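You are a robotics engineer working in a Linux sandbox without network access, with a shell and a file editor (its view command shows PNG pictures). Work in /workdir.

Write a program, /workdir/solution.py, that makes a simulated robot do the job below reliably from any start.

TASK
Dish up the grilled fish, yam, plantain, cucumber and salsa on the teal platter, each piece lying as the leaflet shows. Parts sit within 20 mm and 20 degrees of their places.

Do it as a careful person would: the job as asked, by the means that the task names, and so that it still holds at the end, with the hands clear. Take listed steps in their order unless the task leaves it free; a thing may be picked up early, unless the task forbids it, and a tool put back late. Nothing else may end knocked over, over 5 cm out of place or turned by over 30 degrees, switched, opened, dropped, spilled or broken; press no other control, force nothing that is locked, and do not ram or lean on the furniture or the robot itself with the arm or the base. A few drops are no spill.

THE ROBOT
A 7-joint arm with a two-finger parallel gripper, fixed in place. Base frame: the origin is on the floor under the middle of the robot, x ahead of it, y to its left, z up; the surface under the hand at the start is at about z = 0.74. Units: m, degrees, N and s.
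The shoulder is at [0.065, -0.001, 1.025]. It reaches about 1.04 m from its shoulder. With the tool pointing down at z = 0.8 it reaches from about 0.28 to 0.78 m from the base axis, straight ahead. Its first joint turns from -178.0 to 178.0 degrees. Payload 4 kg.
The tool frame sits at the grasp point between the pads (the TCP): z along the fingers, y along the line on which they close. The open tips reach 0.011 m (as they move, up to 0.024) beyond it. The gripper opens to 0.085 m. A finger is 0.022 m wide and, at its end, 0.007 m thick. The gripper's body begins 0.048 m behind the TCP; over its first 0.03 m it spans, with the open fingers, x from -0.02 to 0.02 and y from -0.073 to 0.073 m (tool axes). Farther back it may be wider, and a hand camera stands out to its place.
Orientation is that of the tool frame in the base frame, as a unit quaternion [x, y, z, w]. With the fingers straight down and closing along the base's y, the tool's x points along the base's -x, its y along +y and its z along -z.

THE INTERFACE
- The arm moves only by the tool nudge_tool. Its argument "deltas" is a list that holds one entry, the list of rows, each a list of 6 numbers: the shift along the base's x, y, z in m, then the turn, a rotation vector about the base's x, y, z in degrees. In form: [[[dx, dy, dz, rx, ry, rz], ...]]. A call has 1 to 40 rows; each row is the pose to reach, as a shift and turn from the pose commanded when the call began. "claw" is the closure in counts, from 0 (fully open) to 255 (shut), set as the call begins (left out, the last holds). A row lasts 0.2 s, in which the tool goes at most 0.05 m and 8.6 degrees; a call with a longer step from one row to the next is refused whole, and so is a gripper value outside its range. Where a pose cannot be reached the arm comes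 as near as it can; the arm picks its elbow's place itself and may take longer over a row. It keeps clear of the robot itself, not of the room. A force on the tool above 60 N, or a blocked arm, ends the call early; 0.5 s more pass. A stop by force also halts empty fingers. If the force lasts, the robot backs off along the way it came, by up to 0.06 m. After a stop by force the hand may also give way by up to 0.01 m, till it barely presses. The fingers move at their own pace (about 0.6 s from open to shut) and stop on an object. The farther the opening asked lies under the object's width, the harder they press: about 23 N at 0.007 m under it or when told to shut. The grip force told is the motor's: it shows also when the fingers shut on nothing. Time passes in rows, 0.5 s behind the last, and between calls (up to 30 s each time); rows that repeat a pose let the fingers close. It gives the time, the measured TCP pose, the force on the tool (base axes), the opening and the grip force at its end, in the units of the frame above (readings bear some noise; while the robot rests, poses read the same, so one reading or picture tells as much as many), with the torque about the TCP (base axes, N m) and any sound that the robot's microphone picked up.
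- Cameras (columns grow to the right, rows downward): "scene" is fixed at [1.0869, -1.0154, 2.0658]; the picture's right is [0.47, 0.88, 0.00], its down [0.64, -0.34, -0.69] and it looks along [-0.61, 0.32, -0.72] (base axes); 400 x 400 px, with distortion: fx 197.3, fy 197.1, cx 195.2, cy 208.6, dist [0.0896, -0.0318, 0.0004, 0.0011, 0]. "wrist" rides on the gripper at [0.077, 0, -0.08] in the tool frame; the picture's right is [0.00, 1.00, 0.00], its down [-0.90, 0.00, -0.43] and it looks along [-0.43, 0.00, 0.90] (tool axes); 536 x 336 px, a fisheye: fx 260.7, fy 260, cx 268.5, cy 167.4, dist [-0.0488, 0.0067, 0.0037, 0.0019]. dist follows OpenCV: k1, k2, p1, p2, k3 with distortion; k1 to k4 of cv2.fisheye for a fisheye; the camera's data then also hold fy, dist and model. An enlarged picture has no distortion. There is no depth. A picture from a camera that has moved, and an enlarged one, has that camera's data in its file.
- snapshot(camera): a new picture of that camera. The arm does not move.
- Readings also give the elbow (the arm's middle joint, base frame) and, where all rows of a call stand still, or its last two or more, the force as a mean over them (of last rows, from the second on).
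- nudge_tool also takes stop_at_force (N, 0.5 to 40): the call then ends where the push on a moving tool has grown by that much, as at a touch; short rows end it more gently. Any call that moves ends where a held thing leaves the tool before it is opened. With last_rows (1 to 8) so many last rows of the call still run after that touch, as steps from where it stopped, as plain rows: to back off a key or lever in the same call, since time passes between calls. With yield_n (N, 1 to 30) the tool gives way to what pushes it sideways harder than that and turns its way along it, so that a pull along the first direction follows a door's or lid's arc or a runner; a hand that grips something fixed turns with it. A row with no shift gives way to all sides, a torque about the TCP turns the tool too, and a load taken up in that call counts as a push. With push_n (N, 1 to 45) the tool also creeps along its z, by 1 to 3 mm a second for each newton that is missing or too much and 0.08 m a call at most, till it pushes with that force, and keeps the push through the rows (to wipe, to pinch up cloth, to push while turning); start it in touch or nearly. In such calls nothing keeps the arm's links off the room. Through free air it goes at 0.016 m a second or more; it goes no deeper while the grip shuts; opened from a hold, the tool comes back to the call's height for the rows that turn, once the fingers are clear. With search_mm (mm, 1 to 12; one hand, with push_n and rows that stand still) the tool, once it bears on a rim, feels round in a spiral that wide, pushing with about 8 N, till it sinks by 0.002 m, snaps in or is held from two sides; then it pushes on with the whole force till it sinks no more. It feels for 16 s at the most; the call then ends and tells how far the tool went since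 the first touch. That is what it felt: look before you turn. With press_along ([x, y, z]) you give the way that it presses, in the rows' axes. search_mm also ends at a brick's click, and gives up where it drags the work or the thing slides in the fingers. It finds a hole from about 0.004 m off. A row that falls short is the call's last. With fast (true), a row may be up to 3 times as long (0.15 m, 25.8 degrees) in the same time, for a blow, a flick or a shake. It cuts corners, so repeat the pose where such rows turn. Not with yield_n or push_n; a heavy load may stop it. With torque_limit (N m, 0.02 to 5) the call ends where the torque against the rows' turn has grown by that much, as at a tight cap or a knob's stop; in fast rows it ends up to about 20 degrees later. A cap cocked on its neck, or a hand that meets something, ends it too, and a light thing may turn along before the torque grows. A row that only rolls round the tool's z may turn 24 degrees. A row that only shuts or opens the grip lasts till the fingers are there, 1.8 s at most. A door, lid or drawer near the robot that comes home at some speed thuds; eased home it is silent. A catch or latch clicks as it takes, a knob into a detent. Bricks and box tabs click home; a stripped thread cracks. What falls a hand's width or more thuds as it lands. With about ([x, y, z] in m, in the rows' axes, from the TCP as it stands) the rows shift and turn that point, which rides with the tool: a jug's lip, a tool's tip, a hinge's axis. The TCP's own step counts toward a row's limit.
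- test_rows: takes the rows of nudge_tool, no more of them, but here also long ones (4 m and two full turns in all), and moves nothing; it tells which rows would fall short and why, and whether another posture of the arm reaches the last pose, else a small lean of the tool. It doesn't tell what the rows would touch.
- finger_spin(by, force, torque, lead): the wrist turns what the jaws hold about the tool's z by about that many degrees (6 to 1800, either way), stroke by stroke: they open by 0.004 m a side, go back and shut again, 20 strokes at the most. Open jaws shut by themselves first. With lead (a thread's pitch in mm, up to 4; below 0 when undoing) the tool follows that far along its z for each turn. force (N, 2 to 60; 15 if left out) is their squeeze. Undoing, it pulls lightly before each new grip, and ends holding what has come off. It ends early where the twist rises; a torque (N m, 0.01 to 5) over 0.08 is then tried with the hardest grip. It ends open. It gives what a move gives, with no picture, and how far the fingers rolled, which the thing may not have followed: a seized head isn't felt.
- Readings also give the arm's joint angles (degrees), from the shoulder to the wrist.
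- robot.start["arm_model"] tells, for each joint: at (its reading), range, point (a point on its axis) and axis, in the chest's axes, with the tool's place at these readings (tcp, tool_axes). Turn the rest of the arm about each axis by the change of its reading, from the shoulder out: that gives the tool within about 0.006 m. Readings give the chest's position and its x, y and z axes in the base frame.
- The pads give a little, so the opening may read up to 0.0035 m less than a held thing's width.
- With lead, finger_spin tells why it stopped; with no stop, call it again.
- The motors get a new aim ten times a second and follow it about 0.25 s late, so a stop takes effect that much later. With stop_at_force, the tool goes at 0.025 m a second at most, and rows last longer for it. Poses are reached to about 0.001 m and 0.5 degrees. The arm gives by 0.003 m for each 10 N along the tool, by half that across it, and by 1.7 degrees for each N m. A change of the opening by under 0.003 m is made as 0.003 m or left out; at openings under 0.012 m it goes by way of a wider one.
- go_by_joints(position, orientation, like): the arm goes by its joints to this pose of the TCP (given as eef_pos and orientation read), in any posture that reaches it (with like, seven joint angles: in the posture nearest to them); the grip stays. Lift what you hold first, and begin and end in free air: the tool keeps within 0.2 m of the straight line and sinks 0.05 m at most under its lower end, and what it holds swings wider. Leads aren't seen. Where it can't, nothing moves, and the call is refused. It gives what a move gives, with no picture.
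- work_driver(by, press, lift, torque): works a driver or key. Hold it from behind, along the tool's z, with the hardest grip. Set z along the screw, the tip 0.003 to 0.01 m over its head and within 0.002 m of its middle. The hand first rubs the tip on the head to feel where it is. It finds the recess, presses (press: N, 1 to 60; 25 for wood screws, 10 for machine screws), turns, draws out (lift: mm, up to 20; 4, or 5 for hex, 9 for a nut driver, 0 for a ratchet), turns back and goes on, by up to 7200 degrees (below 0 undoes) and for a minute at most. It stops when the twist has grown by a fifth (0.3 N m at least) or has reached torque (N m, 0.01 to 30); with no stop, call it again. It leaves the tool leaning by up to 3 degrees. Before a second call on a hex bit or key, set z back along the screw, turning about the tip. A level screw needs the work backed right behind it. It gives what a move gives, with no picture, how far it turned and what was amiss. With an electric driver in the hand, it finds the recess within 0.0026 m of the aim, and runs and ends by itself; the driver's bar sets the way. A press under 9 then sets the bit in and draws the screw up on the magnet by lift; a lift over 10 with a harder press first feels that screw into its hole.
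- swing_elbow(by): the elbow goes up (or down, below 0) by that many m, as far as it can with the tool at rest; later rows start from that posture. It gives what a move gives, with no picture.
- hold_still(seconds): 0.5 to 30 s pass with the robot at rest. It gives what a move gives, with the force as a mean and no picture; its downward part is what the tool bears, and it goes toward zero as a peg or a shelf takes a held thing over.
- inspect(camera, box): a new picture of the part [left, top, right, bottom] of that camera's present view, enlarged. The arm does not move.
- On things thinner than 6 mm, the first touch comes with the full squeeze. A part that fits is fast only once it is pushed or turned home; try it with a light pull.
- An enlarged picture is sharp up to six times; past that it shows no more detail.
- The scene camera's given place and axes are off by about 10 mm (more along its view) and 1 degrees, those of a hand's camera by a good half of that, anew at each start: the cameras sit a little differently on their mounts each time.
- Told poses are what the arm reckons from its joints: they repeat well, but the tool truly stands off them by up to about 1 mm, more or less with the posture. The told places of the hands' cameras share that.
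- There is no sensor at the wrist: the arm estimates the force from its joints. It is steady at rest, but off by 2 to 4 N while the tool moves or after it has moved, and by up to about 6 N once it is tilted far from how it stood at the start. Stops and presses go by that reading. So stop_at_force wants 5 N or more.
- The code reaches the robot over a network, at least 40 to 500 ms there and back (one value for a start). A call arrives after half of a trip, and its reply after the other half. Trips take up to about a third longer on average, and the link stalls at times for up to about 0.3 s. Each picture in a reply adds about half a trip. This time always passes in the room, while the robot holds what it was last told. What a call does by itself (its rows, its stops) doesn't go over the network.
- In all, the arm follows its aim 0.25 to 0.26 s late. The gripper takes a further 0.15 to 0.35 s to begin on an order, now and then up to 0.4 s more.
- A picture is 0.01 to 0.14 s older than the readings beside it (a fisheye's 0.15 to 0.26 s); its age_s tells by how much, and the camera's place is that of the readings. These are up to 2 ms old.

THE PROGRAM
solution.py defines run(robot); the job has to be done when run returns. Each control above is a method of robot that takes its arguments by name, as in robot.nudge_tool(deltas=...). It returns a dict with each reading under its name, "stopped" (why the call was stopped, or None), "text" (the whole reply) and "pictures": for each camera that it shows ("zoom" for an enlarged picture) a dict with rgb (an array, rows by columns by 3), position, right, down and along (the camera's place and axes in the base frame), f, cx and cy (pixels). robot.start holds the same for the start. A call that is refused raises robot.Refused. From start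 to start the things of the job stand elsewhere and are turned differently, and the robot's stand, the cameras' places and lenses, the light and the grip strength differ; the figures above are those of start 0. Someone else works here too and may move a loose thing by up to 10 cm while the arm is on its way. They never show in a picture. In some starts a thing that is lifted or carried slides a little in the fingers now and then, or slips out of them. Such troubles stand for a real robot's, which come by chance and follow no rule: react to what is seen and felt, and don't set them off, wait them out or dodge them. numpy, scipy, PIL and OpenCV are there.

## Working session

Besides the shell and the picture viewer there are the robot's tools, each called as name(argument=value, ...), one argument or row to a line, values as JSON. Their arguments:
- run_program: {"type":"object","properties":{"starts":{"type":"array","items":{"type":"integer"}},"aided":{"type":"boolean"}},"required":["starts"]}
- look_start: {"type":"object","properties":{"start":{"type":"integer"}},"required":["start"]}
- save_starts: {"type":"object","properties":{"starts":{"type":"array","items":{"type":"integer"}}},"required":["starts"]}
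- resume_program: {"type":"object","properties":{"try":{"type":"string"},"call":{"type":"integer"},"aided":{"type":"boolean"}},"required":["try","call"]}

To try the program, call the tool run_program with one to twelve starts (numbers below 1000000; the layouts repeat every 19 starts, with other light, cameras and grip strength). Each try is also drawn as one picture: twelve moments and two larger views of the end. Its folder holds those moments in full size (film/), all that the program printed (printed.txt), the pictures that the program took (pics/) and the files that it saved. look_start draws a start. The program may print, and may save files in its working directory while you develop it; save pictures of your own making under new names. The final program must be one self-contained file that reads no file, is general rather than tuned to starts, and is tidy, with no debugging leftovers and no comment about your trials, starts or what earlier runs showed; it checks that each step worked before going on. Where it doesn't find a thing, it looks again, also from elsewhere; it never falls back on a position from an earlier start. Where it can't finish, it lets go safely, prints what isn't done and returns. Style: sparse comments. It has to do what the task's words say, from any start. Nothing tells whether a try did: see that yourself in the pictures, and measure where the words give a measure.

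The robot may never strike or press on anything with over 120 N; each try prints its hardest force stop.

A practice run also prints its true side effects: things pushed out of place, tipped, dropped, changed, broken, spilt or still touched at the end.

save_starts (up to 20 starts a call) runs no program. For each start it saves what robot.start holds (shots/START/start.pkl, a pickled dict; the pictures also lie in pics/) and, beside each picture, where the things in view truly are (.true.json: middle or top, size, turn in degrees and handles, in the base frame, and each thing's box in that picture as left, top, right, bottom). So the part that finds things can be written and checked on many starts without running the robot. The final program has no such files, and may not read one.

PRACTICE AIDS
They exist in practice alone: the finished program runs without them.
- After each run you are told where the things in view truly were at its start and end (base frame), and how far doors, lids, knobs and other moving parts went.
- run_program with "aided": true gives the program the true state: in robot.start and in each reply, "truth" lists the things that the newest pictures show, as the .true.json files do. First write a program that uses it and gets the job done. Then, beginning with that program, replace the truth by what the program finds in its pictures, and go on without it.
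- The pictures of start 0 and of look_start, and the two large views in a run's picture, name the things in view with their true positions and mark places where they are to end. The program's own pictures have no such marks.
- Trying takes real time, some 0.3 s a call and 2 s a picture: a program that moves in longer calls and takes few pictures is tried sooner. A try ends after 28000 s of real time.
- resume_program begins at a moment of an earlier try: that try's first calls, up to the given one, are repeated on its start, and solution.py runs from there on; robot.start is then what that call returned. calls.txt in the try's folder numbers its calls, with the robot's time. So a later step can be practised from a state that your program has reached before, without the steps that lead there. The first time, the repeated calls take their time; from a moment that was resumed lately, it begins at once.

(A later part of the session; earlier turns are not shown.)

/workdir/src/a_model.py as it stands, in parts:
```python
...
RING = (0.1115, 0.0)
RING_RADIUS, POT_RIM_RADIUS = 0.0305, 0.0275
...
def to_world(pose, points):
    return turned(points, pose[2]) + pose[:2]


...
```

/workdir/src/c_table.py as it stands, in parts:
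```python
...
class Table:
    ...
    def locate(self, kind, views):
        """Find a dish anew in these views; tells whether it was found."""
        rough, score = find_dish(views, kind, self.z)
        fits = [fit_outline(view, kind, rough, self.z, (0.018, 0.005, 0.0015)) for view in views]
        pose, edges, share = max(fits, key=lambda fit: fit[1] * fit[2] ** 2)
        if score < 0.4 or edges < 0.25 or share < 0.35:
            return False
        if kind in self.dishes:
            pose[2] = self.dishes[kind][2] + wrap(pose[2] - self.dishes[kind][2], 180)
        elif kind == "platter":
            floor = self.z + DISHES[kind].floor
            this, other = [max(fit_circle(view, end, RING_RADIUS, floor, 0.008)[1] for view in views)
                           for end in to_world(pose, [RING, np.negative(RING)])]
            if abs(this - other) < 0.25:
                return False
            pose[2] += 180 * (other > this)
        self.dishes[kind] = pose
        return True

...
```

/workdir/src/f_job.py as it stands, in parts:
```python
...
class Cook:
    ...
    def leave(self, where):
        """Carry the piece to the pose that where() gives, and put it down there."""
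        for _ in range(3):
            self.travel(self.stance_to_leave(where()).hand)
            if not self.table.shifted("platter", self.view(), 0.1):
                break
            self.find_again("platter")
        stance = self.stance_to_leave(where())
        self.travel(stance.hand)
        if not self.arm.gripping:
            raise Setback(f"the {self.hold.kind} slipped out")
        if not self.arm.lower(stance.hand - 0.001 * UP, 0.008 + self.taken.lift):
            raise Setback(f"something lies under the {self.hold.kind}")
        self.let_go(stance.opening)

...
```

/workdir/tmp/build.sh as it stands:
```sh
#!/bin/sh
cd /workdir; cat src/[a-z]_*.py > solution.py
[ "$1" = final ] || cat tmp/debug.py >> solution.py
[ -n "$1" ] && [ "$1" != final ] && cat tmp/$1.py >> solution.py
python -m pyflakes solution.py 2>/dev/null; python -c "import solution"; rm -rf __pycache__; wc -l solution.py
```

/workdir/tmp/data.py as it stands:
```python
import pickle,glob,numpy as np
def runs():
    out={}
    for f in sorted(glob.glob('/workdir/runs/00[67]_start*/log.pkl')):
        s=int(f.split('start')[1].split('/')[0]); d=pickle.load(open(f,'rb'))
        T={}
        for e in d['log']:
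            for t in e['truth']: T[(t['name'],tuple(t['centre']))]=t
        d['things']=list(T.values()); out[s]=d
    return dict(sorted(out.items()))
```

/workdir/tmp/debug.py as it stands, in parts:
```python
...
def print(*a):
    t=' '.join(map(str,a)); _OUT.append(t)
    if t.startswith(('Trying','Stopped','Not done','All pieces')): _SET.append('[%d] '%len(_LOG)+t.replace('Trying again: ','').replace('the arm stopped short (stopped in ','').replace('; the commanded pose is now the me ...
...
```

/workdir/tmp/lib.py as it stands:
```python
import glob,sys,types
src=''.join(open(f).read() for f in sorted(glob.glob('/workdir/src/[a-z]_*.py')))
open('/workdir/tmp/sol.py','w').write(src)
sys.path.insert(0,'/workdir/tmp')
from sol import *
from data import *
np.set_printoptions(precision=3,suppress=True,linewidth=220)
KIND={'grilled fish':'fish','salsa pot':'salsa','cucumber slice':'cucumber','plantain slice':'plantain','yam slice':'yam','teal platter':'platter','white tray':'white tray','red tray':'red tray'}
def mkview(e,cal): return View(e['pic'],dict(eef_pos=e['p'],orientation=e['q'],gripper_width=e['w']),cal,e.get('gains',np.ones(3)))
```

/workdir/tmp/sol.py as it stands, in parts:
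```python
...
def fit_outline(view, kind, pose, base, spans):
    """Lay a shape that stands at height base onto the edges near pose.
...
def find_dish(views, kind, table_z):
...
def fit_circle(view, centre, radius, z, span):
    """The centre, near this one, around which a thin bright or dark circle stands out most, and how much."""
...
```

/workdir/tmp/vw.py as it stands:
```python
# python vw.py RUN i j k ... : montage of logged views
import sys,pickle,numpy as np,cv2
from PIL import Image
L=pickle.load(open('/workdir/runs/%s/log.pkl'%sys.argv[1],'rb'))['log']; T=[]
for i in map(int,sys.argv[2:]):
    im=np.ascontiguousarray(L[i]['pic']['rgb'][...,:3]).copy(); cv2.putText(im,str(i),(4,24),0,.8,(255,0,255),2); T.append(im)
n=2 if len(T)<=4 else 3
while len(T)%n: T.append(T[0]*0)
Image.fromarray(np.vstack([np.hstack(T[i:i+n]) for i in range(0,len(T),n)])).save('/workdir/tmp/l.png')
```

run_program(
  starts=[208,234,253,206,272],
  aided=true,
)

```text
start 208: the program ran to its end; ended at 752 s after 302 calls; force stops 0; side effects: none; picture: runs/061_start208/film.png
truly, at the start (base frame, m): teal platter middle [0.492, 0.334, 0.749], turned -131.0 degrees; grilled fish middle [0.816, 0.172, 0.755], turned -44.0 degrees; grilled fish middle [0.76, 0.114, 0.755], turned -44.0 degrees; yam slice middle [0.403, 0.746, 0.749], turned -148.0 degrees; yam slice middle [0.429, 0.588, 0.753], turned -89.0 degrees; yam slice middle [0.283, 0.611, 0.753], turned -45.0 degrees; yam slice middle [0.219, 0.68, 0.749], turned 70.0 degrees; plantain slice middle [0.219, 0.571, 0.752], turned 45.0 degrees; plantain slice middle [0.288, 0.508, 0.752], turned 107.0 degrees; plantain slice middle [0.229, 0.372, 0.748], turned 144.0 degrees; plantain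 slice middle [0.274, 0.425, 0.752], turned 8.0 degrees; cucumber slice middle [0.747, 0.026, 0.752], turned -44.0 degrees; cucumber slice middle [0.704, -0.019, 0.752], turned -44.0 degrees; salsa pot middle [0.645, 0.098, 0.765], turned 81.0 degrees; red tray middle [0.744, 0.095, 0.746], turned -44.0 degrees
truly, at the end (base frame, m): teal platter middle [0.492, 0.334, 0.749], turned -131.0 degrees; grilled fish middle [0.505, 0.405, 0.757], turned -131.0 degrees; grilled fish middle [0.561, 0.354, 0.757], turned -132.0 degrees; yam slice middle [0.539, 0.245, 0.755], turned -99.0 degrees; yam slice middle [0.491, 0.192, 0.755], turned -132.0 degrees; yam slice middle [0.634, 0.35, 0.755], turned 22.0 degrees; yam slice middle [0.586, 0.299, 0.755], turned 58.0 degrees; plantain slice middle [0.46, 0.441, 0.754], turned 100.0 degrees; plantain slice middle [0.499, 0.485, 0.754], turned 99.0 degrees; plantain slice middle [0.342, 0.308, 0.754], turned -81.0 degrees; plantain slice middle [0.421, 0.397, 0.754], turned -79.0 degrees; plantain slice middle [0.382, 0.354, 0.754], turned 100.0 degrees; cucumber slice middle [0.483, 0.254, 0.754], turned -36.0 degrees; cucumber slice middle [0.413, 0.315, 0.754], turned 15.0 degrees; salsa pot middle [0.417, 0.25, 0.767], turned 79.0 degrees
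[36] fingers missed plantain; [54] unwind; [80] All pieces lie on platter as leaflet shows.
cpu 119 takes 17 TRUE f5/-1 f3/0 s2 c1 c0 p1/-2 p1/-1 p1/0 p3/-1 p2/-2 y5 y2 y2 y1

start 234: the program ran to its end; ended at 690 s after 262 calls; force stops 0; side effects: none; picture: runs/061_start234/film.png
truly, at the start (base frame, m): teal platter middle [0.467, -0.151, 0.749], turned -89.0 degrees; grilled fish middle [0.55, -0.466, 0.755], turned -90.0 degrees; grilled fish middle [0.47, -0.466, 0.755], turned -90.0 degrees; yam slice middle [0.644, 0.177, 0.749], turned -86.0 degrees; yam slice middle [0.52, 0.111, 0.753], turned -135.0 degrees; yam slice middle [0.482, 0.232, 0.753], turned -90.0 degrees; yam slice middle [0.628, 0.251, 0.749], turned 57.0 degrees; plantain slice middle [0.409, 0.249, 0.752], turned 0.0 degrees; plantain slice middle [0.409, 0.187, 0.752], turned 0.0 degrees; plantain slice middle [0.409, 0.125, 0.752], turned 0.0 degrees; plantain slice middle [0.34, 0.227, 0.752], turned -90.0 degrees; plantain slice middle [0.34, 0.147, 0.752], turned -90.0 degrees; cucumber slice middle [0.397, -0.517, 0.752], turned -90.0 degrees; cucumber slice middle [0.338, -0.547, 0.752], turned -34.0 degrees; salsa pot middle [0.363, -0.422, 0.765], turned -90.0 degrees; white tray middle [0.445, 0.187, 0.746], turned -90.0 degrees
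truly, at the end (base frame, m): teal platter middle [0.467, -0.151, 0.749], turned -89.0 degrees; grilled fish middle [0.427, -0.091, 0.757], turned -89.0 degrees; grilled fish middle [0.503, -0.088, 0.757], turned -89.0 degrees; yam slice middle [0.561, -0.112, 0.755], turned -64.0 degrees; yam slice middle [0.563, -0.254, 0.755], turned 166.0 degrees; yam slice middle [0.559, -0.04, 0.755], turned -119.0 degrees; yam slice middle [0.562, -0.183, 0.755], turned 55.0 degrees; plantain slice middle [0.371, -0.094, 0.754], turned -36.0 degrees; plantain slice middle [0.369, -0.035, 0.754], turned -38.0 degrees; plantain slice middle [0.372, -0.152, 0.754], turned -36.0 degrees; plantain slice middle [0.372, -0.211, 0.754], turned 144.0 degrees; plantain slice middle [0.374, -0.269, 0.754], turned 143.0 degrees; cucumber slice middle [0.516, -0.214, 0.754], turned -29.0 degrees; cucumber slice middle [0.421, -0.217, 0.754], turned -29.0 degrees; salsa pot middle [0.469, -0.262, 0.767], turned -88.0 degrees; fish platter leaflet middle [0.75, -0.192, 0.873], turned -86.0 degrees
[0] unwind; [59] yam has moved; [71] All pieces lie on platter as leaflet shows.
cpu 88 takes 15 TRUE f4/0 f5/0 s0 c2 c1 p2/-1 p1/1 p1/1 p2/1 p2/0 y3 y3 y3 y3

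start 253: the program ran to its end; ended at 649 s after 248 calls; force stops 0; side effects: none; picture: runs/061_start253/film.png
truly, at the start (base frame, m): teal platter middle [0.467, -0.151, 0.749], turned -89.0 degrees; grilled fish middle [0.55, -0.466, 0.755], turned -90.0 degrees; grilled fish middle [0.47, -0.466, 0.755], turned -90.0 degrees; yam slice middle [0.644, 0.177, 0.749], turned -86.0 degrees; yam slice middle [0.52, 0.111, 0.753], turned -135.0 degrees; yam slice middle [0.482, 0.232, 0.753], turned -90.0 degrees; yam slice middle [0.628, 0.251, 0.749], turned 57.0 degrees; plantain slice middle [0.409, 0.249, 0.752], turned 0.0 degrees; plantain slice middle [0.409, 0.187, 0.752], turned 0.0 degrees; plantain slice middle [0.409, 0.125, 0.752], turned 0.0 degrees; plantain slice middle [0.34, 0.227, 0.752], turned -90.0 degrees; plantain slice middle [0.34, 0.147, 0.752], turned -90.0 degrees; cucumber slice middle [0.397, -0.517, 0.752], turned -90.0 degrees; cucumber slice middle [0.338, -0.547, 0.752], turned -34.0 degrees; salsa pot middle [0.363, -0.422, 0.765], turned -90.0 degrees; white tray middle [0.445, 0.187, 0.746], turned -90.0 degrees
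truly, at the end (base frame, m): teal platter middle [0.467, -0.151, 0.749], turned -89.0 degrees; grilled fish middle [0.429, -0.091, 0.757], turned -89.0 degrees; grilled fish middle [0.506, -0.088, 0.757], turned -89.0 degrees; yam slice middle [0.562, -0.113, 0.755], turned -64.0 degrees; yam slice middle [0.566, -0.256, 0.755], turned 166.0 degrees; yam slice middle [0.559, -0.043, 0.755], turned -119.0 degrees; yam slice middle [0.563, -0.185, 0.755], turned 79.0 degrees; plantain slice middle [0.371, -0.094, 0.754], turned -36.0 degrees; plantain slice middle [0.37, -0.036, 0.754], turned -38.0 degrees; plantain slice middle [0.375, -0.211, 0.754], turned -37.0 degrees; plantain slice middle [0.378, -0.272, 0.754], turned 145.0 degrees; plantain slice middle [0.375, -0.154, 0.754], turned 144.0 degrees; cucumber slice middle [0.516, -0.218, 0.754], turned -28.0 degrees; cucumber slice middle [0.423, -0.217, 0.754], turned -23.0 degrees; salsa pot middle [0.471, -0.261, 0.767], turned -88.0 degrees; fish platter leaflet middle [0.75, -0.192, 0.873], turned -86.0 degrees
[66] All pieces lie on platter as leaflet shows.
cpu 84 takes 14 TRUE f7/0 f3/0 s3 c2 c2 p2/-1 p1/1 p2/1 p1/0 p3/2 y2 y4 y3 y5

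start 206: the program ran to its end; ended at 634 s after 251 calls; force stops 0; side effects: none; picture: runs/061_start206/film.png
truly, at the start (base frame, m): teal platter middle [0.485, 0.304, 0.749], turned -42.0 degrees; grilled fish middle [0.781, 0.136, 0.755], turned -42.0 degrees; grilled fish middle [0.727, 0.077, 0.755], turned -42.0 degrees; yam slice middle [0.337, 0.585, 0.753], turned -43.0 degrees; yam slice middle [0.446, 0.678, 0.749], turned 143.0 degrees; yam slice middle [0.328, 0.7, 0.749], turned 113.0 degrees; yam slice middle [0.266, 0.766, 0.749], turned 127.0 degrees; plantain slice middle [0.184, 0.536, 0.752], turned 45.0 degrees; plantain slice middle [0.124, 0.405, 0.748], turned -62.0 degrees; plantain slice middle [0.272, 0.448, 0.752], turned 45.0 degrees; plantain slice middle [0.151, 0.472, 0.752], turned -45.0 degrees; plantain slice middle [0.215, 0.39, 0.752], turned 142.0 degrees; cucumber slice middle [0.693, 0.005, 0.752], turned -88.0 degrees; salsa pot middle [0.58, 0.026, 0.765], turned 78.0 degrees; red tray middle [0.711, 0.058, 0.746], turned -42.0 degrees
truly, at the end (base frame, m): teal platter middle [0.485, 0.304, 0.749], turned -42.0 degrees; grilled fish middle [0.414, 0.316, 0.757], turned -41.0 degrees; grilled fish middle [0.464, 0.373, 0.757], turned -42.0 degrees; yam slice middle [0.468, 0.446, 0.755], turned -45.0 degrees; yam slice middle [0.574, 0.352, 0.755], turned 150.0 degrees; yam slice middle [0.521, 0.398, 0.755], turned 111.0 degrees; yam slice middle [0.627, 0.304, 0.755], turned 115.0 degrees; plantain slice middle [0.334, 0.312, 0.754], turned 11.0 degrees; plantain slice middle [0.51, 0.155, 0.754], turned -170.0 degrees; plantain slice middle [0.378, 0.272, 0.754], turned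 8.0 degrees; plantain slice middle [0.421, 0.233, 0.754], turned -169.0 degrees; plantain slice middle [0.464, 0.193, 0.754], turned 10.0 degrees; cucumber slice middle [0.503, 0.225, 0.754], turned 43.0 degrees; cucumber slice middle [0.565, 0.295, 0.754], turned -159.0 degrees; salsa pot middle [0.569, 0.23, 0.767], turned 76.0 degrees; fish platter leaflet middle [0.718, 0.467, 0.873], turned -49.0 degrees
[69] All pieces lie on platter as leaflet shows.
cpu 85 takes 15 TRUE f4/0 f5/1 s1 c1 c0 p1/1 p2/-2 p2/1 p3/0 p0/0 y2 y2 y4 y3

start 272: the program ran to its end; ended at 661 s after 259 calls; force stops 0; side effects: none; picture: runs/061_start272/film.png
truly, at the start (base frame, m): teal platter middle [0.467, -0.151, 0.749], turned -89.0 degrees; grilled fish middle [0.55, -0.466, 0.755], turned -90.0 degrees; grilled fish middle [0.47, -0.466, 0.755], turned -90.0 degrees; yam slice middle [0.644, 0.177, 0.749], turned -86.0 degrees; yam slice middle [0.52, 0.111, 0.753], turned -135.0 degrees; yam slice middle [0.482, 0.232, 0.753], turned -90.0 degrees; yam slice middle [0.628, 0.251, 0.749], turned 57.0 degrees; plantain slice middle [0.409, 0.249, 0.752], turned 0.0 degrees; plantain slice middle [0.409, 0.187, 0.752], turned 0.0 degrees; plantain slice middle [0.409, 0.125, 0.752], turned 0.0 degrees; plantain slice middle [0.34, 0.227, 0.752], turned -90.0 degrees; plantain slice middle [0.34, 0.147, 0.752], turned -90.0 degrees; cucumber slice middle [0.397, -0.517, 0.752], turned -90.0 degrees; cucumber slice middle [0.338, -0.547, 0.752], turned -34.0 degrees; salsa pot middle [0.363, -0.422, 0.765], turned -90.0 degrees; fish platter leaflet middle [0.75, -0.192, 0.873], turned -86.0 degrees
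truly, at the end (base frame, m): teal platter middle [0.467, -0.151, 0.749], turned -89.0 degrees; grilled fish middle [0.504, -0.089, 0.757], turned -88.0 degrees; grilled fish middle [0.427, -0.091, 0.757], turned -88.0 degrees; yam slice middle [0.562, -0.114, 0.755], turned -85.0 degrees; yam slice middle [0.566, -0.256, 0.755], turned 166.0 degrees; yam slice middle [0.56, -0.043, 0.755], turned -119.0 degrees; yam slice middle [0.563, -0.185, 0.755], turned 39.0 degrees; plantain slice middle [0.372, -0.096, 0.754], turned -39.0 degrees; plantain slice middle [0.37, -0.036, 0.754], turned -39.0 degrees; plantain slice middle [0.373, -0.155, 0.754], turned -39.0 degrees; plantain slice middle [0.376, -0.273, 0.754], turned 145.0 degrees; plantain slice middle [0.375, -0.214, 0.754], turned 142.0 degrees; cucumber slice middle [0.515, -0.217, 0.754], turned -19.0 degrees; cucumber slice middle [0.421, -0.218, 0.754], turned -22.0 degrees; salsa pot middle [0.47, -0.263, 0.767], turned -88.0 degrees; fish platter leaflet middle [0.75, -0.192, 0.873], turned -86.0 degrees
[11] fish has moved; [71] All pieces lie on platter as leaflet shows.
cpu 90 takes 15 TRUE f5/1 f5/1 s1 c1 c0 p2/-2 p2/-2 p2/-2 p3/-1 p3/2 y3 y4 y3 y5
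```

```bash
cd /workdir; grep -B9 -A9 "Trying again" runs/060_start285/dbg.txt | cut -c1-190; echo; grep -B14 -A16 "Trying again" runs/061_start208/dbg.txt | cut -c1-190; cd tmp; python vw.py 061_start208 33 34 35 36 37 38
```

```text
  stroke 82 57.7 -0.1 F0.1 dt1.2
 view 59 n=14 y2 y1 f2/-1 y2
 view 60 n=14 y2
TAKE t=614 yam [0.3155 0.8635 0.    ] cost 4.3 hold [0.0077 0.     0.    ] 42 3.0 hand [ 0.3129  0.8563  0.7677 70.     42.    ] open 0.0660
 hover 61 yam False e0.77 sh1.00 d0.2 err 2 2
 lower True [ 0.0392  0.0741 -0.6759] False
  stroke 128 42.3 +4.1 F14.9 dt2.2
 held w0.0464 F14.9
 lower False [ 0.1166 -0.0403  8.6241] True
Trying again: something lies under the yam
 lower False [-0.3518  0.7104 10.1241] True
 lower False [0.4    0.     9.1241] True
 letgo F15.2 w0.0464 [ 0.3117  0.8576  0.7768 60.2592 42.3674]
  stroke 89 55.3 +0.1 F0.1 dt1.2
 view 64 n=14 y1
 view 65 n=14 y1
TAKE t=673 yam [0.316  0.8627 0.    ] cost 4.3 hold [0.0077 0.     0.    ] 42 3.0 hand [ 0.3133  0.8555  0.7677 70.     42.    ] open 0.0660
 hover 66 yam False e0.77 sh1.00 d0.6 err 1 2
 lower True [0.2614 0.3691 0.0241] False

  stroke 166 29.7 +2.6 F5.5 dt1.2
 held w0.0323 F5.5
 lower True [ 0.1465 -0.3003  0.6254] True
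 letgo F6.0 w0.0323 [ 0.4129  0.3159  0.774  77.9811  0.3564]
  stroke 125 43.3 -0.1 F0.1 dt1.2
 view 33 n=14 c2 c1 f1/-0 s1 p2/1 p1/-1
 view 34 n=14 p1/1 p2/-1 p1/2 y2 p1/1
TAKE t=358 plantain [  0.2874   0.5084 108.3055] cost 1.6 hold [0. 0. 0.] 0 0.0 hand [  0.2874   0.5084   0.7729 108.3055   0.    ] open 0.0490
 hover 35 plantain False e0.71 sh1.00 d1.2 err 1/1 2/2
 lower True [-0.3271  0.5925 -0.0548] False
  stroke 178 25.7 -0.4 F0.1 dt1.2
  stroke 188 22.3 +0.1 F0.1 dt1.3
  stroke 198 19.0 +0.2 F0.0 dt1.3
  stroke 108 49.0 +0.3 F0.1 dt1.2
Trying again: the fingers missed the plantain
 view 36 n=14 c2 p2/0 p2/-1 y1 p1/2 y2 p1/1 p1/-1 GONE plantain[  0.2874   0.5084 108.3055]
 tri plantain False 1 lift 0.0 2/4 true lift -1.2 T0
 tri plantain True 2 lift -0.0 1/-2 true lift -1.2 T0
 view 39 n=14 p1/1 y2 y2 p2/-1 p1/4
TAKE t=390 plantain [  0.3504   0.5622 113.9399] cost 1.6 hold [0. 0. 0.] 0 0.0 hand [  0.3504   0.5622   0.7729 113.9399   0.    ] open 0.0490
 elbow [44.2, 61.5, -49.3] [56.8, 53.8, -12.7]
 hover 40 plantain False e0.71 sh1.00 d0.6 err 1/1 1/-2
 lower True [0.0819 0.0474 0.1452] False
  stroke 178 25.7 +3.1 F6.4 dt1.4
 held w0.0288 F6.4
 lower True [-0.0808 -0.3825  1.1452] False
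 letgo F6.5 w0.0288 [  0.4991   0.4852   0.775  100.1395   0.    ]
  stroke 136 39.7 -0.7 F0.0 dt1.2
 view 42 n=14 p0/2 f1/-0
 view 43 n=14 y1 p1/0 p1/4 y1
TAKE t=423 plantain [ 0.2189  0.5724 45.    ] cost 4.6 hold [-0.0019  0.      0.    ] -6 1.5 hand [ 0.2203  0.5738  0.7759 45.     -6.    ] open 0.0490
```

View /workdir/tmp/l.png

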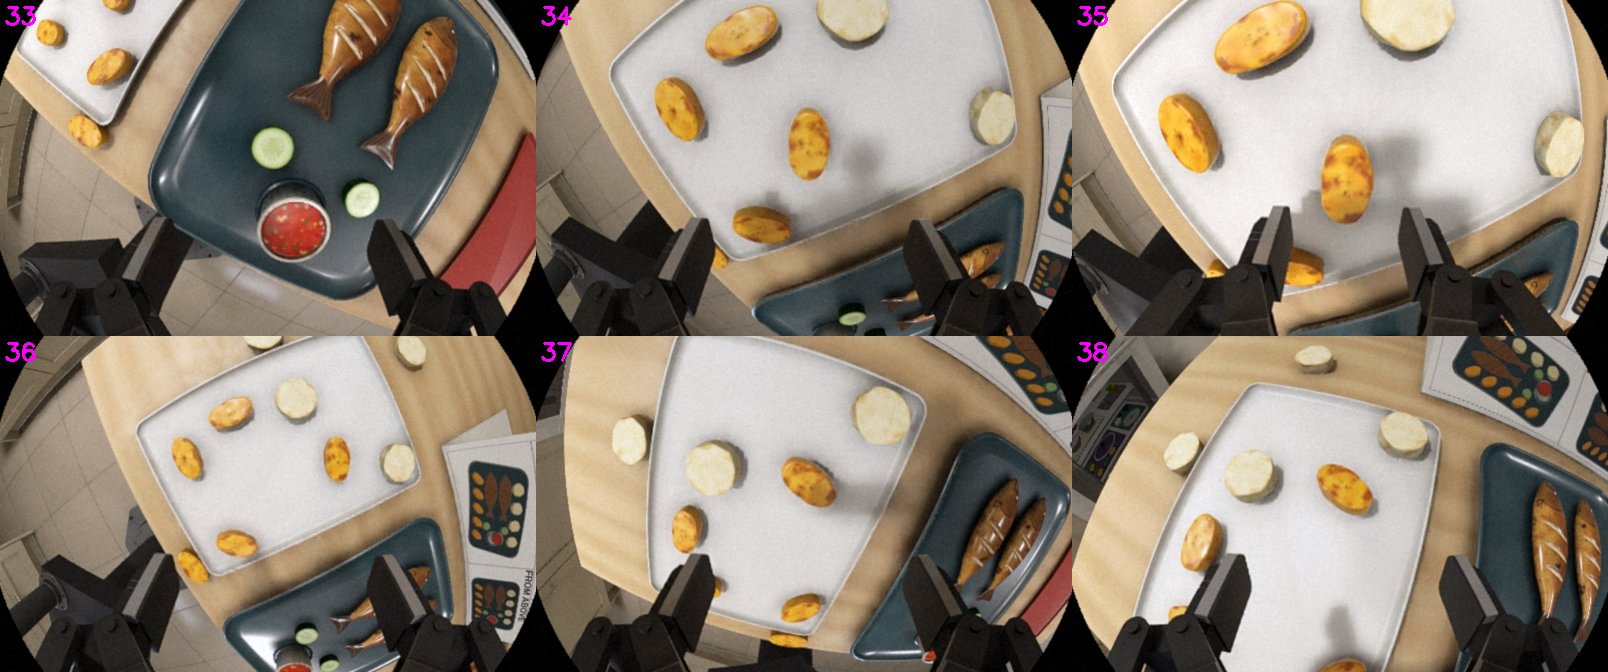

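```bash
cd /workdir/tmp; cat > platm.py <<'E'
from lib import *
import pickle,glob
from multiprocessing import Pool
cv2.setNumThreads(1)
S=pickle.load(open('surveys.pkl','rb'))
for f in sorted(glob.glob('/workdir/runs/0[56][18]_*/log.pkl')):
    L=pickle.load(open(f,'rb'))['log']; s=int(f.split('start')[1].split('/')[0])
    if len(L)>8 and s>100: S[s]=[{k:v for k,v in e.items() if k!='gains'} for e in L[:8]]
def one(a):
    s,bl=a; rng=np.random.default_rng(s); vs=[]
    for e in S[s][:7]:
        im=np.float32(e['pic']['rgb'][...,:3])
        if bl: im=cv2.GaussianBlur(im,(0,0),1.0)+rng.normal(0,5,im.shape)
        if e['p'][2]>1.13: vs.append(mkview({**e,'pic':{**e['pic'],'rgb':np.uint8(np.clip(im,0,255))}},np.zeros(6)))
    rough,score=find_dish(vs,'platter',.74)
    fits=[fit_outline(v,'platter',rough,.74,(0.018,0.005,0.0015)) for v in vs]
    pose,edges,share=max(fits,key=lambda f:f[1]*f[2]**2)
    r=sorted(max(fit_circle(v,end,RING_RADIUS,.746,0.008)[1] for v in vs) for end in to_world(pose,[RING,np.negative(RING)]))
    return s,score,edges,share,r[0],r[1],r[1]-r[0]
if __name__=='__main__':
  for bl in (0,1):
    with Pool() as P: A=np.array(P.map(one,[(s,bl) for s in S]))
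    print('score edges share lo hi diff'); print(np.percentile(A[:,1:],[0,10,50,100],axis=0)); print(A[np.argsort(A[:,2])[:3]]); print(A[np.argsort(A[:,6])[:3]])
E
OMP_NUM_THREADS=1 timeout 570 python platm.py
```

```text
score edges share lo hi diff
[[ 0.589  0.366  0.429 -0.008  0.304  0.302]
 [ 0.692  0.45   0.519 -0.005  0.518  0.515]
 [ 0.825  0.665  0.852  0.     0.709  0.715]
 [ 0.982  0.718  1.     0.021  0.977  0.977]]
[[ 4.     0.707  0.366  0.964  0.002  0.304  0.302]
 [42.     0.674  0.406  0.872  0.     0.372  0.372]
 [53.     0.698  0.41   0.827  0.     0.63   0.63 ]]
[[ 4.     0.707  0.366  0.964  0.002  0.304  0.302]
 [42.     0.674  0.406  0.872  0.     0.372  0.372]
 [ 2.     0.962  0.641  1.    -0.005  0.381  0.387]]
score edges share lo hi diff
[[ 0.554  0.311  0.418 -0.005  0.082  0.059]
 [ 0.69   0.365  0.519  0.     0.277  0.266]
 [ 0.82   0.504  0.857  0.003  0.447  0.447]
 [ 0.973  0.602  1.     0.035  0.804  0.796]]
[[  4.      0.723   0.311   0.964   0.023   0.082   0.059]
 [208.      0.744   0.33    1.      0.      0.358   0.358]
 [ 42.      0.692   0.346   0.872   0.011   0.243   0.232]]
[[ 4.     0.723  0.311  0.964  0.023  0.082  0.059]
 [ 2.     0.957  0.445  1.    -0.004  0.175  0.179]
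 [42.     0.692  0.346  0.872  0.011  0.243  0.232]]
```

```bash
cd /workdir; python - <<'E'
def sub(f,a,b):
    s=open(f).read(); assert s.count(a)==1,(f,a,s.count(a)); open(f,'w').write(s.replace(a,b))
sub('src/c_table.py',"abs(this - other) < 0.25","abs(this - other) < 0.15")
sub('src/f_job.py',"0.008 + self.taken.lift","0.012 + self.taken.lift")
E
tmp/build.sh final; awk 'length>120' solution.py; grep -n "open(\|pickle\|truth\|debug" solution.py; grep -n "#" solution.py | cut -c1-150
cat > tmp/score.py <<'E'
# stdin: "start: platter x y yaw; f x y yaw; ..." in mm
import sys,numpy as np
from scipy.optimize import linear_sum_assignment
NOM={'f':[(-61,33.5,0),(-61,-33.5,0)],'s':[(111.5,0,0)],'c':[(66,47,0),(66,-47,0)],'p':[(x,-94,52) for x in (-118,-59,0,59,118)],'y':[(x,92,0) for x in (-106.5,-35.5,35.5,106.5)]}
PER={'f':360,'p':180}
for line in sys.stdin:
    if not line.strip(): continue
    name,rest=line.split(':'); P=[p.split() for p in rest.split(';')]; px,py,a=map(float,P[0]); c,s=np.cos(np.radians(a)),np.sin(np.radians(a)); D=[];A=[];n=0
    for p in P[1:]:
        k=p[0]; v=np.array(p[1:],float).reshape(-1,3 if k in PER else 2); loc=(v[:,:2]-[px,py])@np.array([[c,-s],[s,c]]); N=np.array(NOM[k],float)
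        d=np.linalg.norm(loc[:,None]-N[:,:2],axis=2); i,j=linear_sum_assignment(d); D+=list(d[i,j]); n+=len(i)
        if k in PER: A+=list(np.abs((v[i,2]-a-N[j,2]+PER[k]/2)%PER[k]-PER[k]/2))
    print(name,'pieces',n,'worst %.0f mm %.0f deg'%(max(D),max(A)))
E
```

```text
1595 solution.py
16:WOOD = np.array([175.0, 142.0, 99.0])  # the table's colour in plain light
20:# The leaflet's steps, in the platter's frame: x toward the ring. A fish's x runs from head to tail.
90:    edge_z: float          # height of the outline that the camera sees
91:    period: float          # turn after which it looks the same; 0 if round
92:    floor: float = 0.0     # dishes: height of the floor
93:    wall: float = 0.0      # dishes: how far the wall slopes inward
94:    least: float = 0.0     # food: the edge score that it takes to believe in a new piece
95:    width: float = 0.0     # food: between the pads
96:    squeeze: float = 0.0035  # food: how far under that width the fingers are sent
97:    tender: bool = False   # food: takes only the lightest grip
99:    tip_z: float = 0.004   # food: height of the fingertips in the grip
121:# The leaflet stands on its front edge, which gives its pose, and leans back toward +y.
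130:# ---------------------------------------------------------------- seeing
270:        # The foot shows on the side that faces the camera.
446:# ---------------------------------------------------------------- what is known of the table
448:CREDIT = 0.12  # evidence that a piece is spared where it is expected
455:    lift: float = 0.0      # how high it has come to lie on something else
456:    grain: float = np.inf  # size of a pixel in the view that gave the pose
457:    merit: float = 0.0     # by how much its best sighting passed the least score
458:    gauged: bool = True    # whether its lift is known
459:    slack: float = 0.0     # how much narrower it has proved than its kind
461:    misses: list = field(default_factory=list)  # hand poses that failed to take it
498:    spread: float = 0.2  # how far from the dishes pieces are looked for
502:    upset: set = field(default_factory=set)  # kinds of which a piece may no longer lie flat
503:    tried: list = field(default_factory=list)  # where faint pieces were reached for
709:# ---------------------------------------------------------------- planning
710:# A hand pose is (x, y, z, heading, lean): the heading is the way to the camera's side,
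711:# and with a positive lean the fingers point that way.
786:    pose: np.ndarray       # under the TCP, with x along the heading
787:    depth: float           # from the TCP down to its foot
834:        # Put the middle of the pad, at the height where it meets the piece, on the grip point.
954:        # Pushed off its middle, a piece turns about a point on the other side.
1041:# ---------------------------------------------------------------- moving
1187:# ---------------------------------------------------------------- the job
1189:SIDES = ((0, 0), (0, 48), (90, 0), (-90, 0), (0, 24))  # turns and leans for looking at a place
1201:    # Getting about and looking
1381:    # Handling one piece
1469:    # The recipe
```

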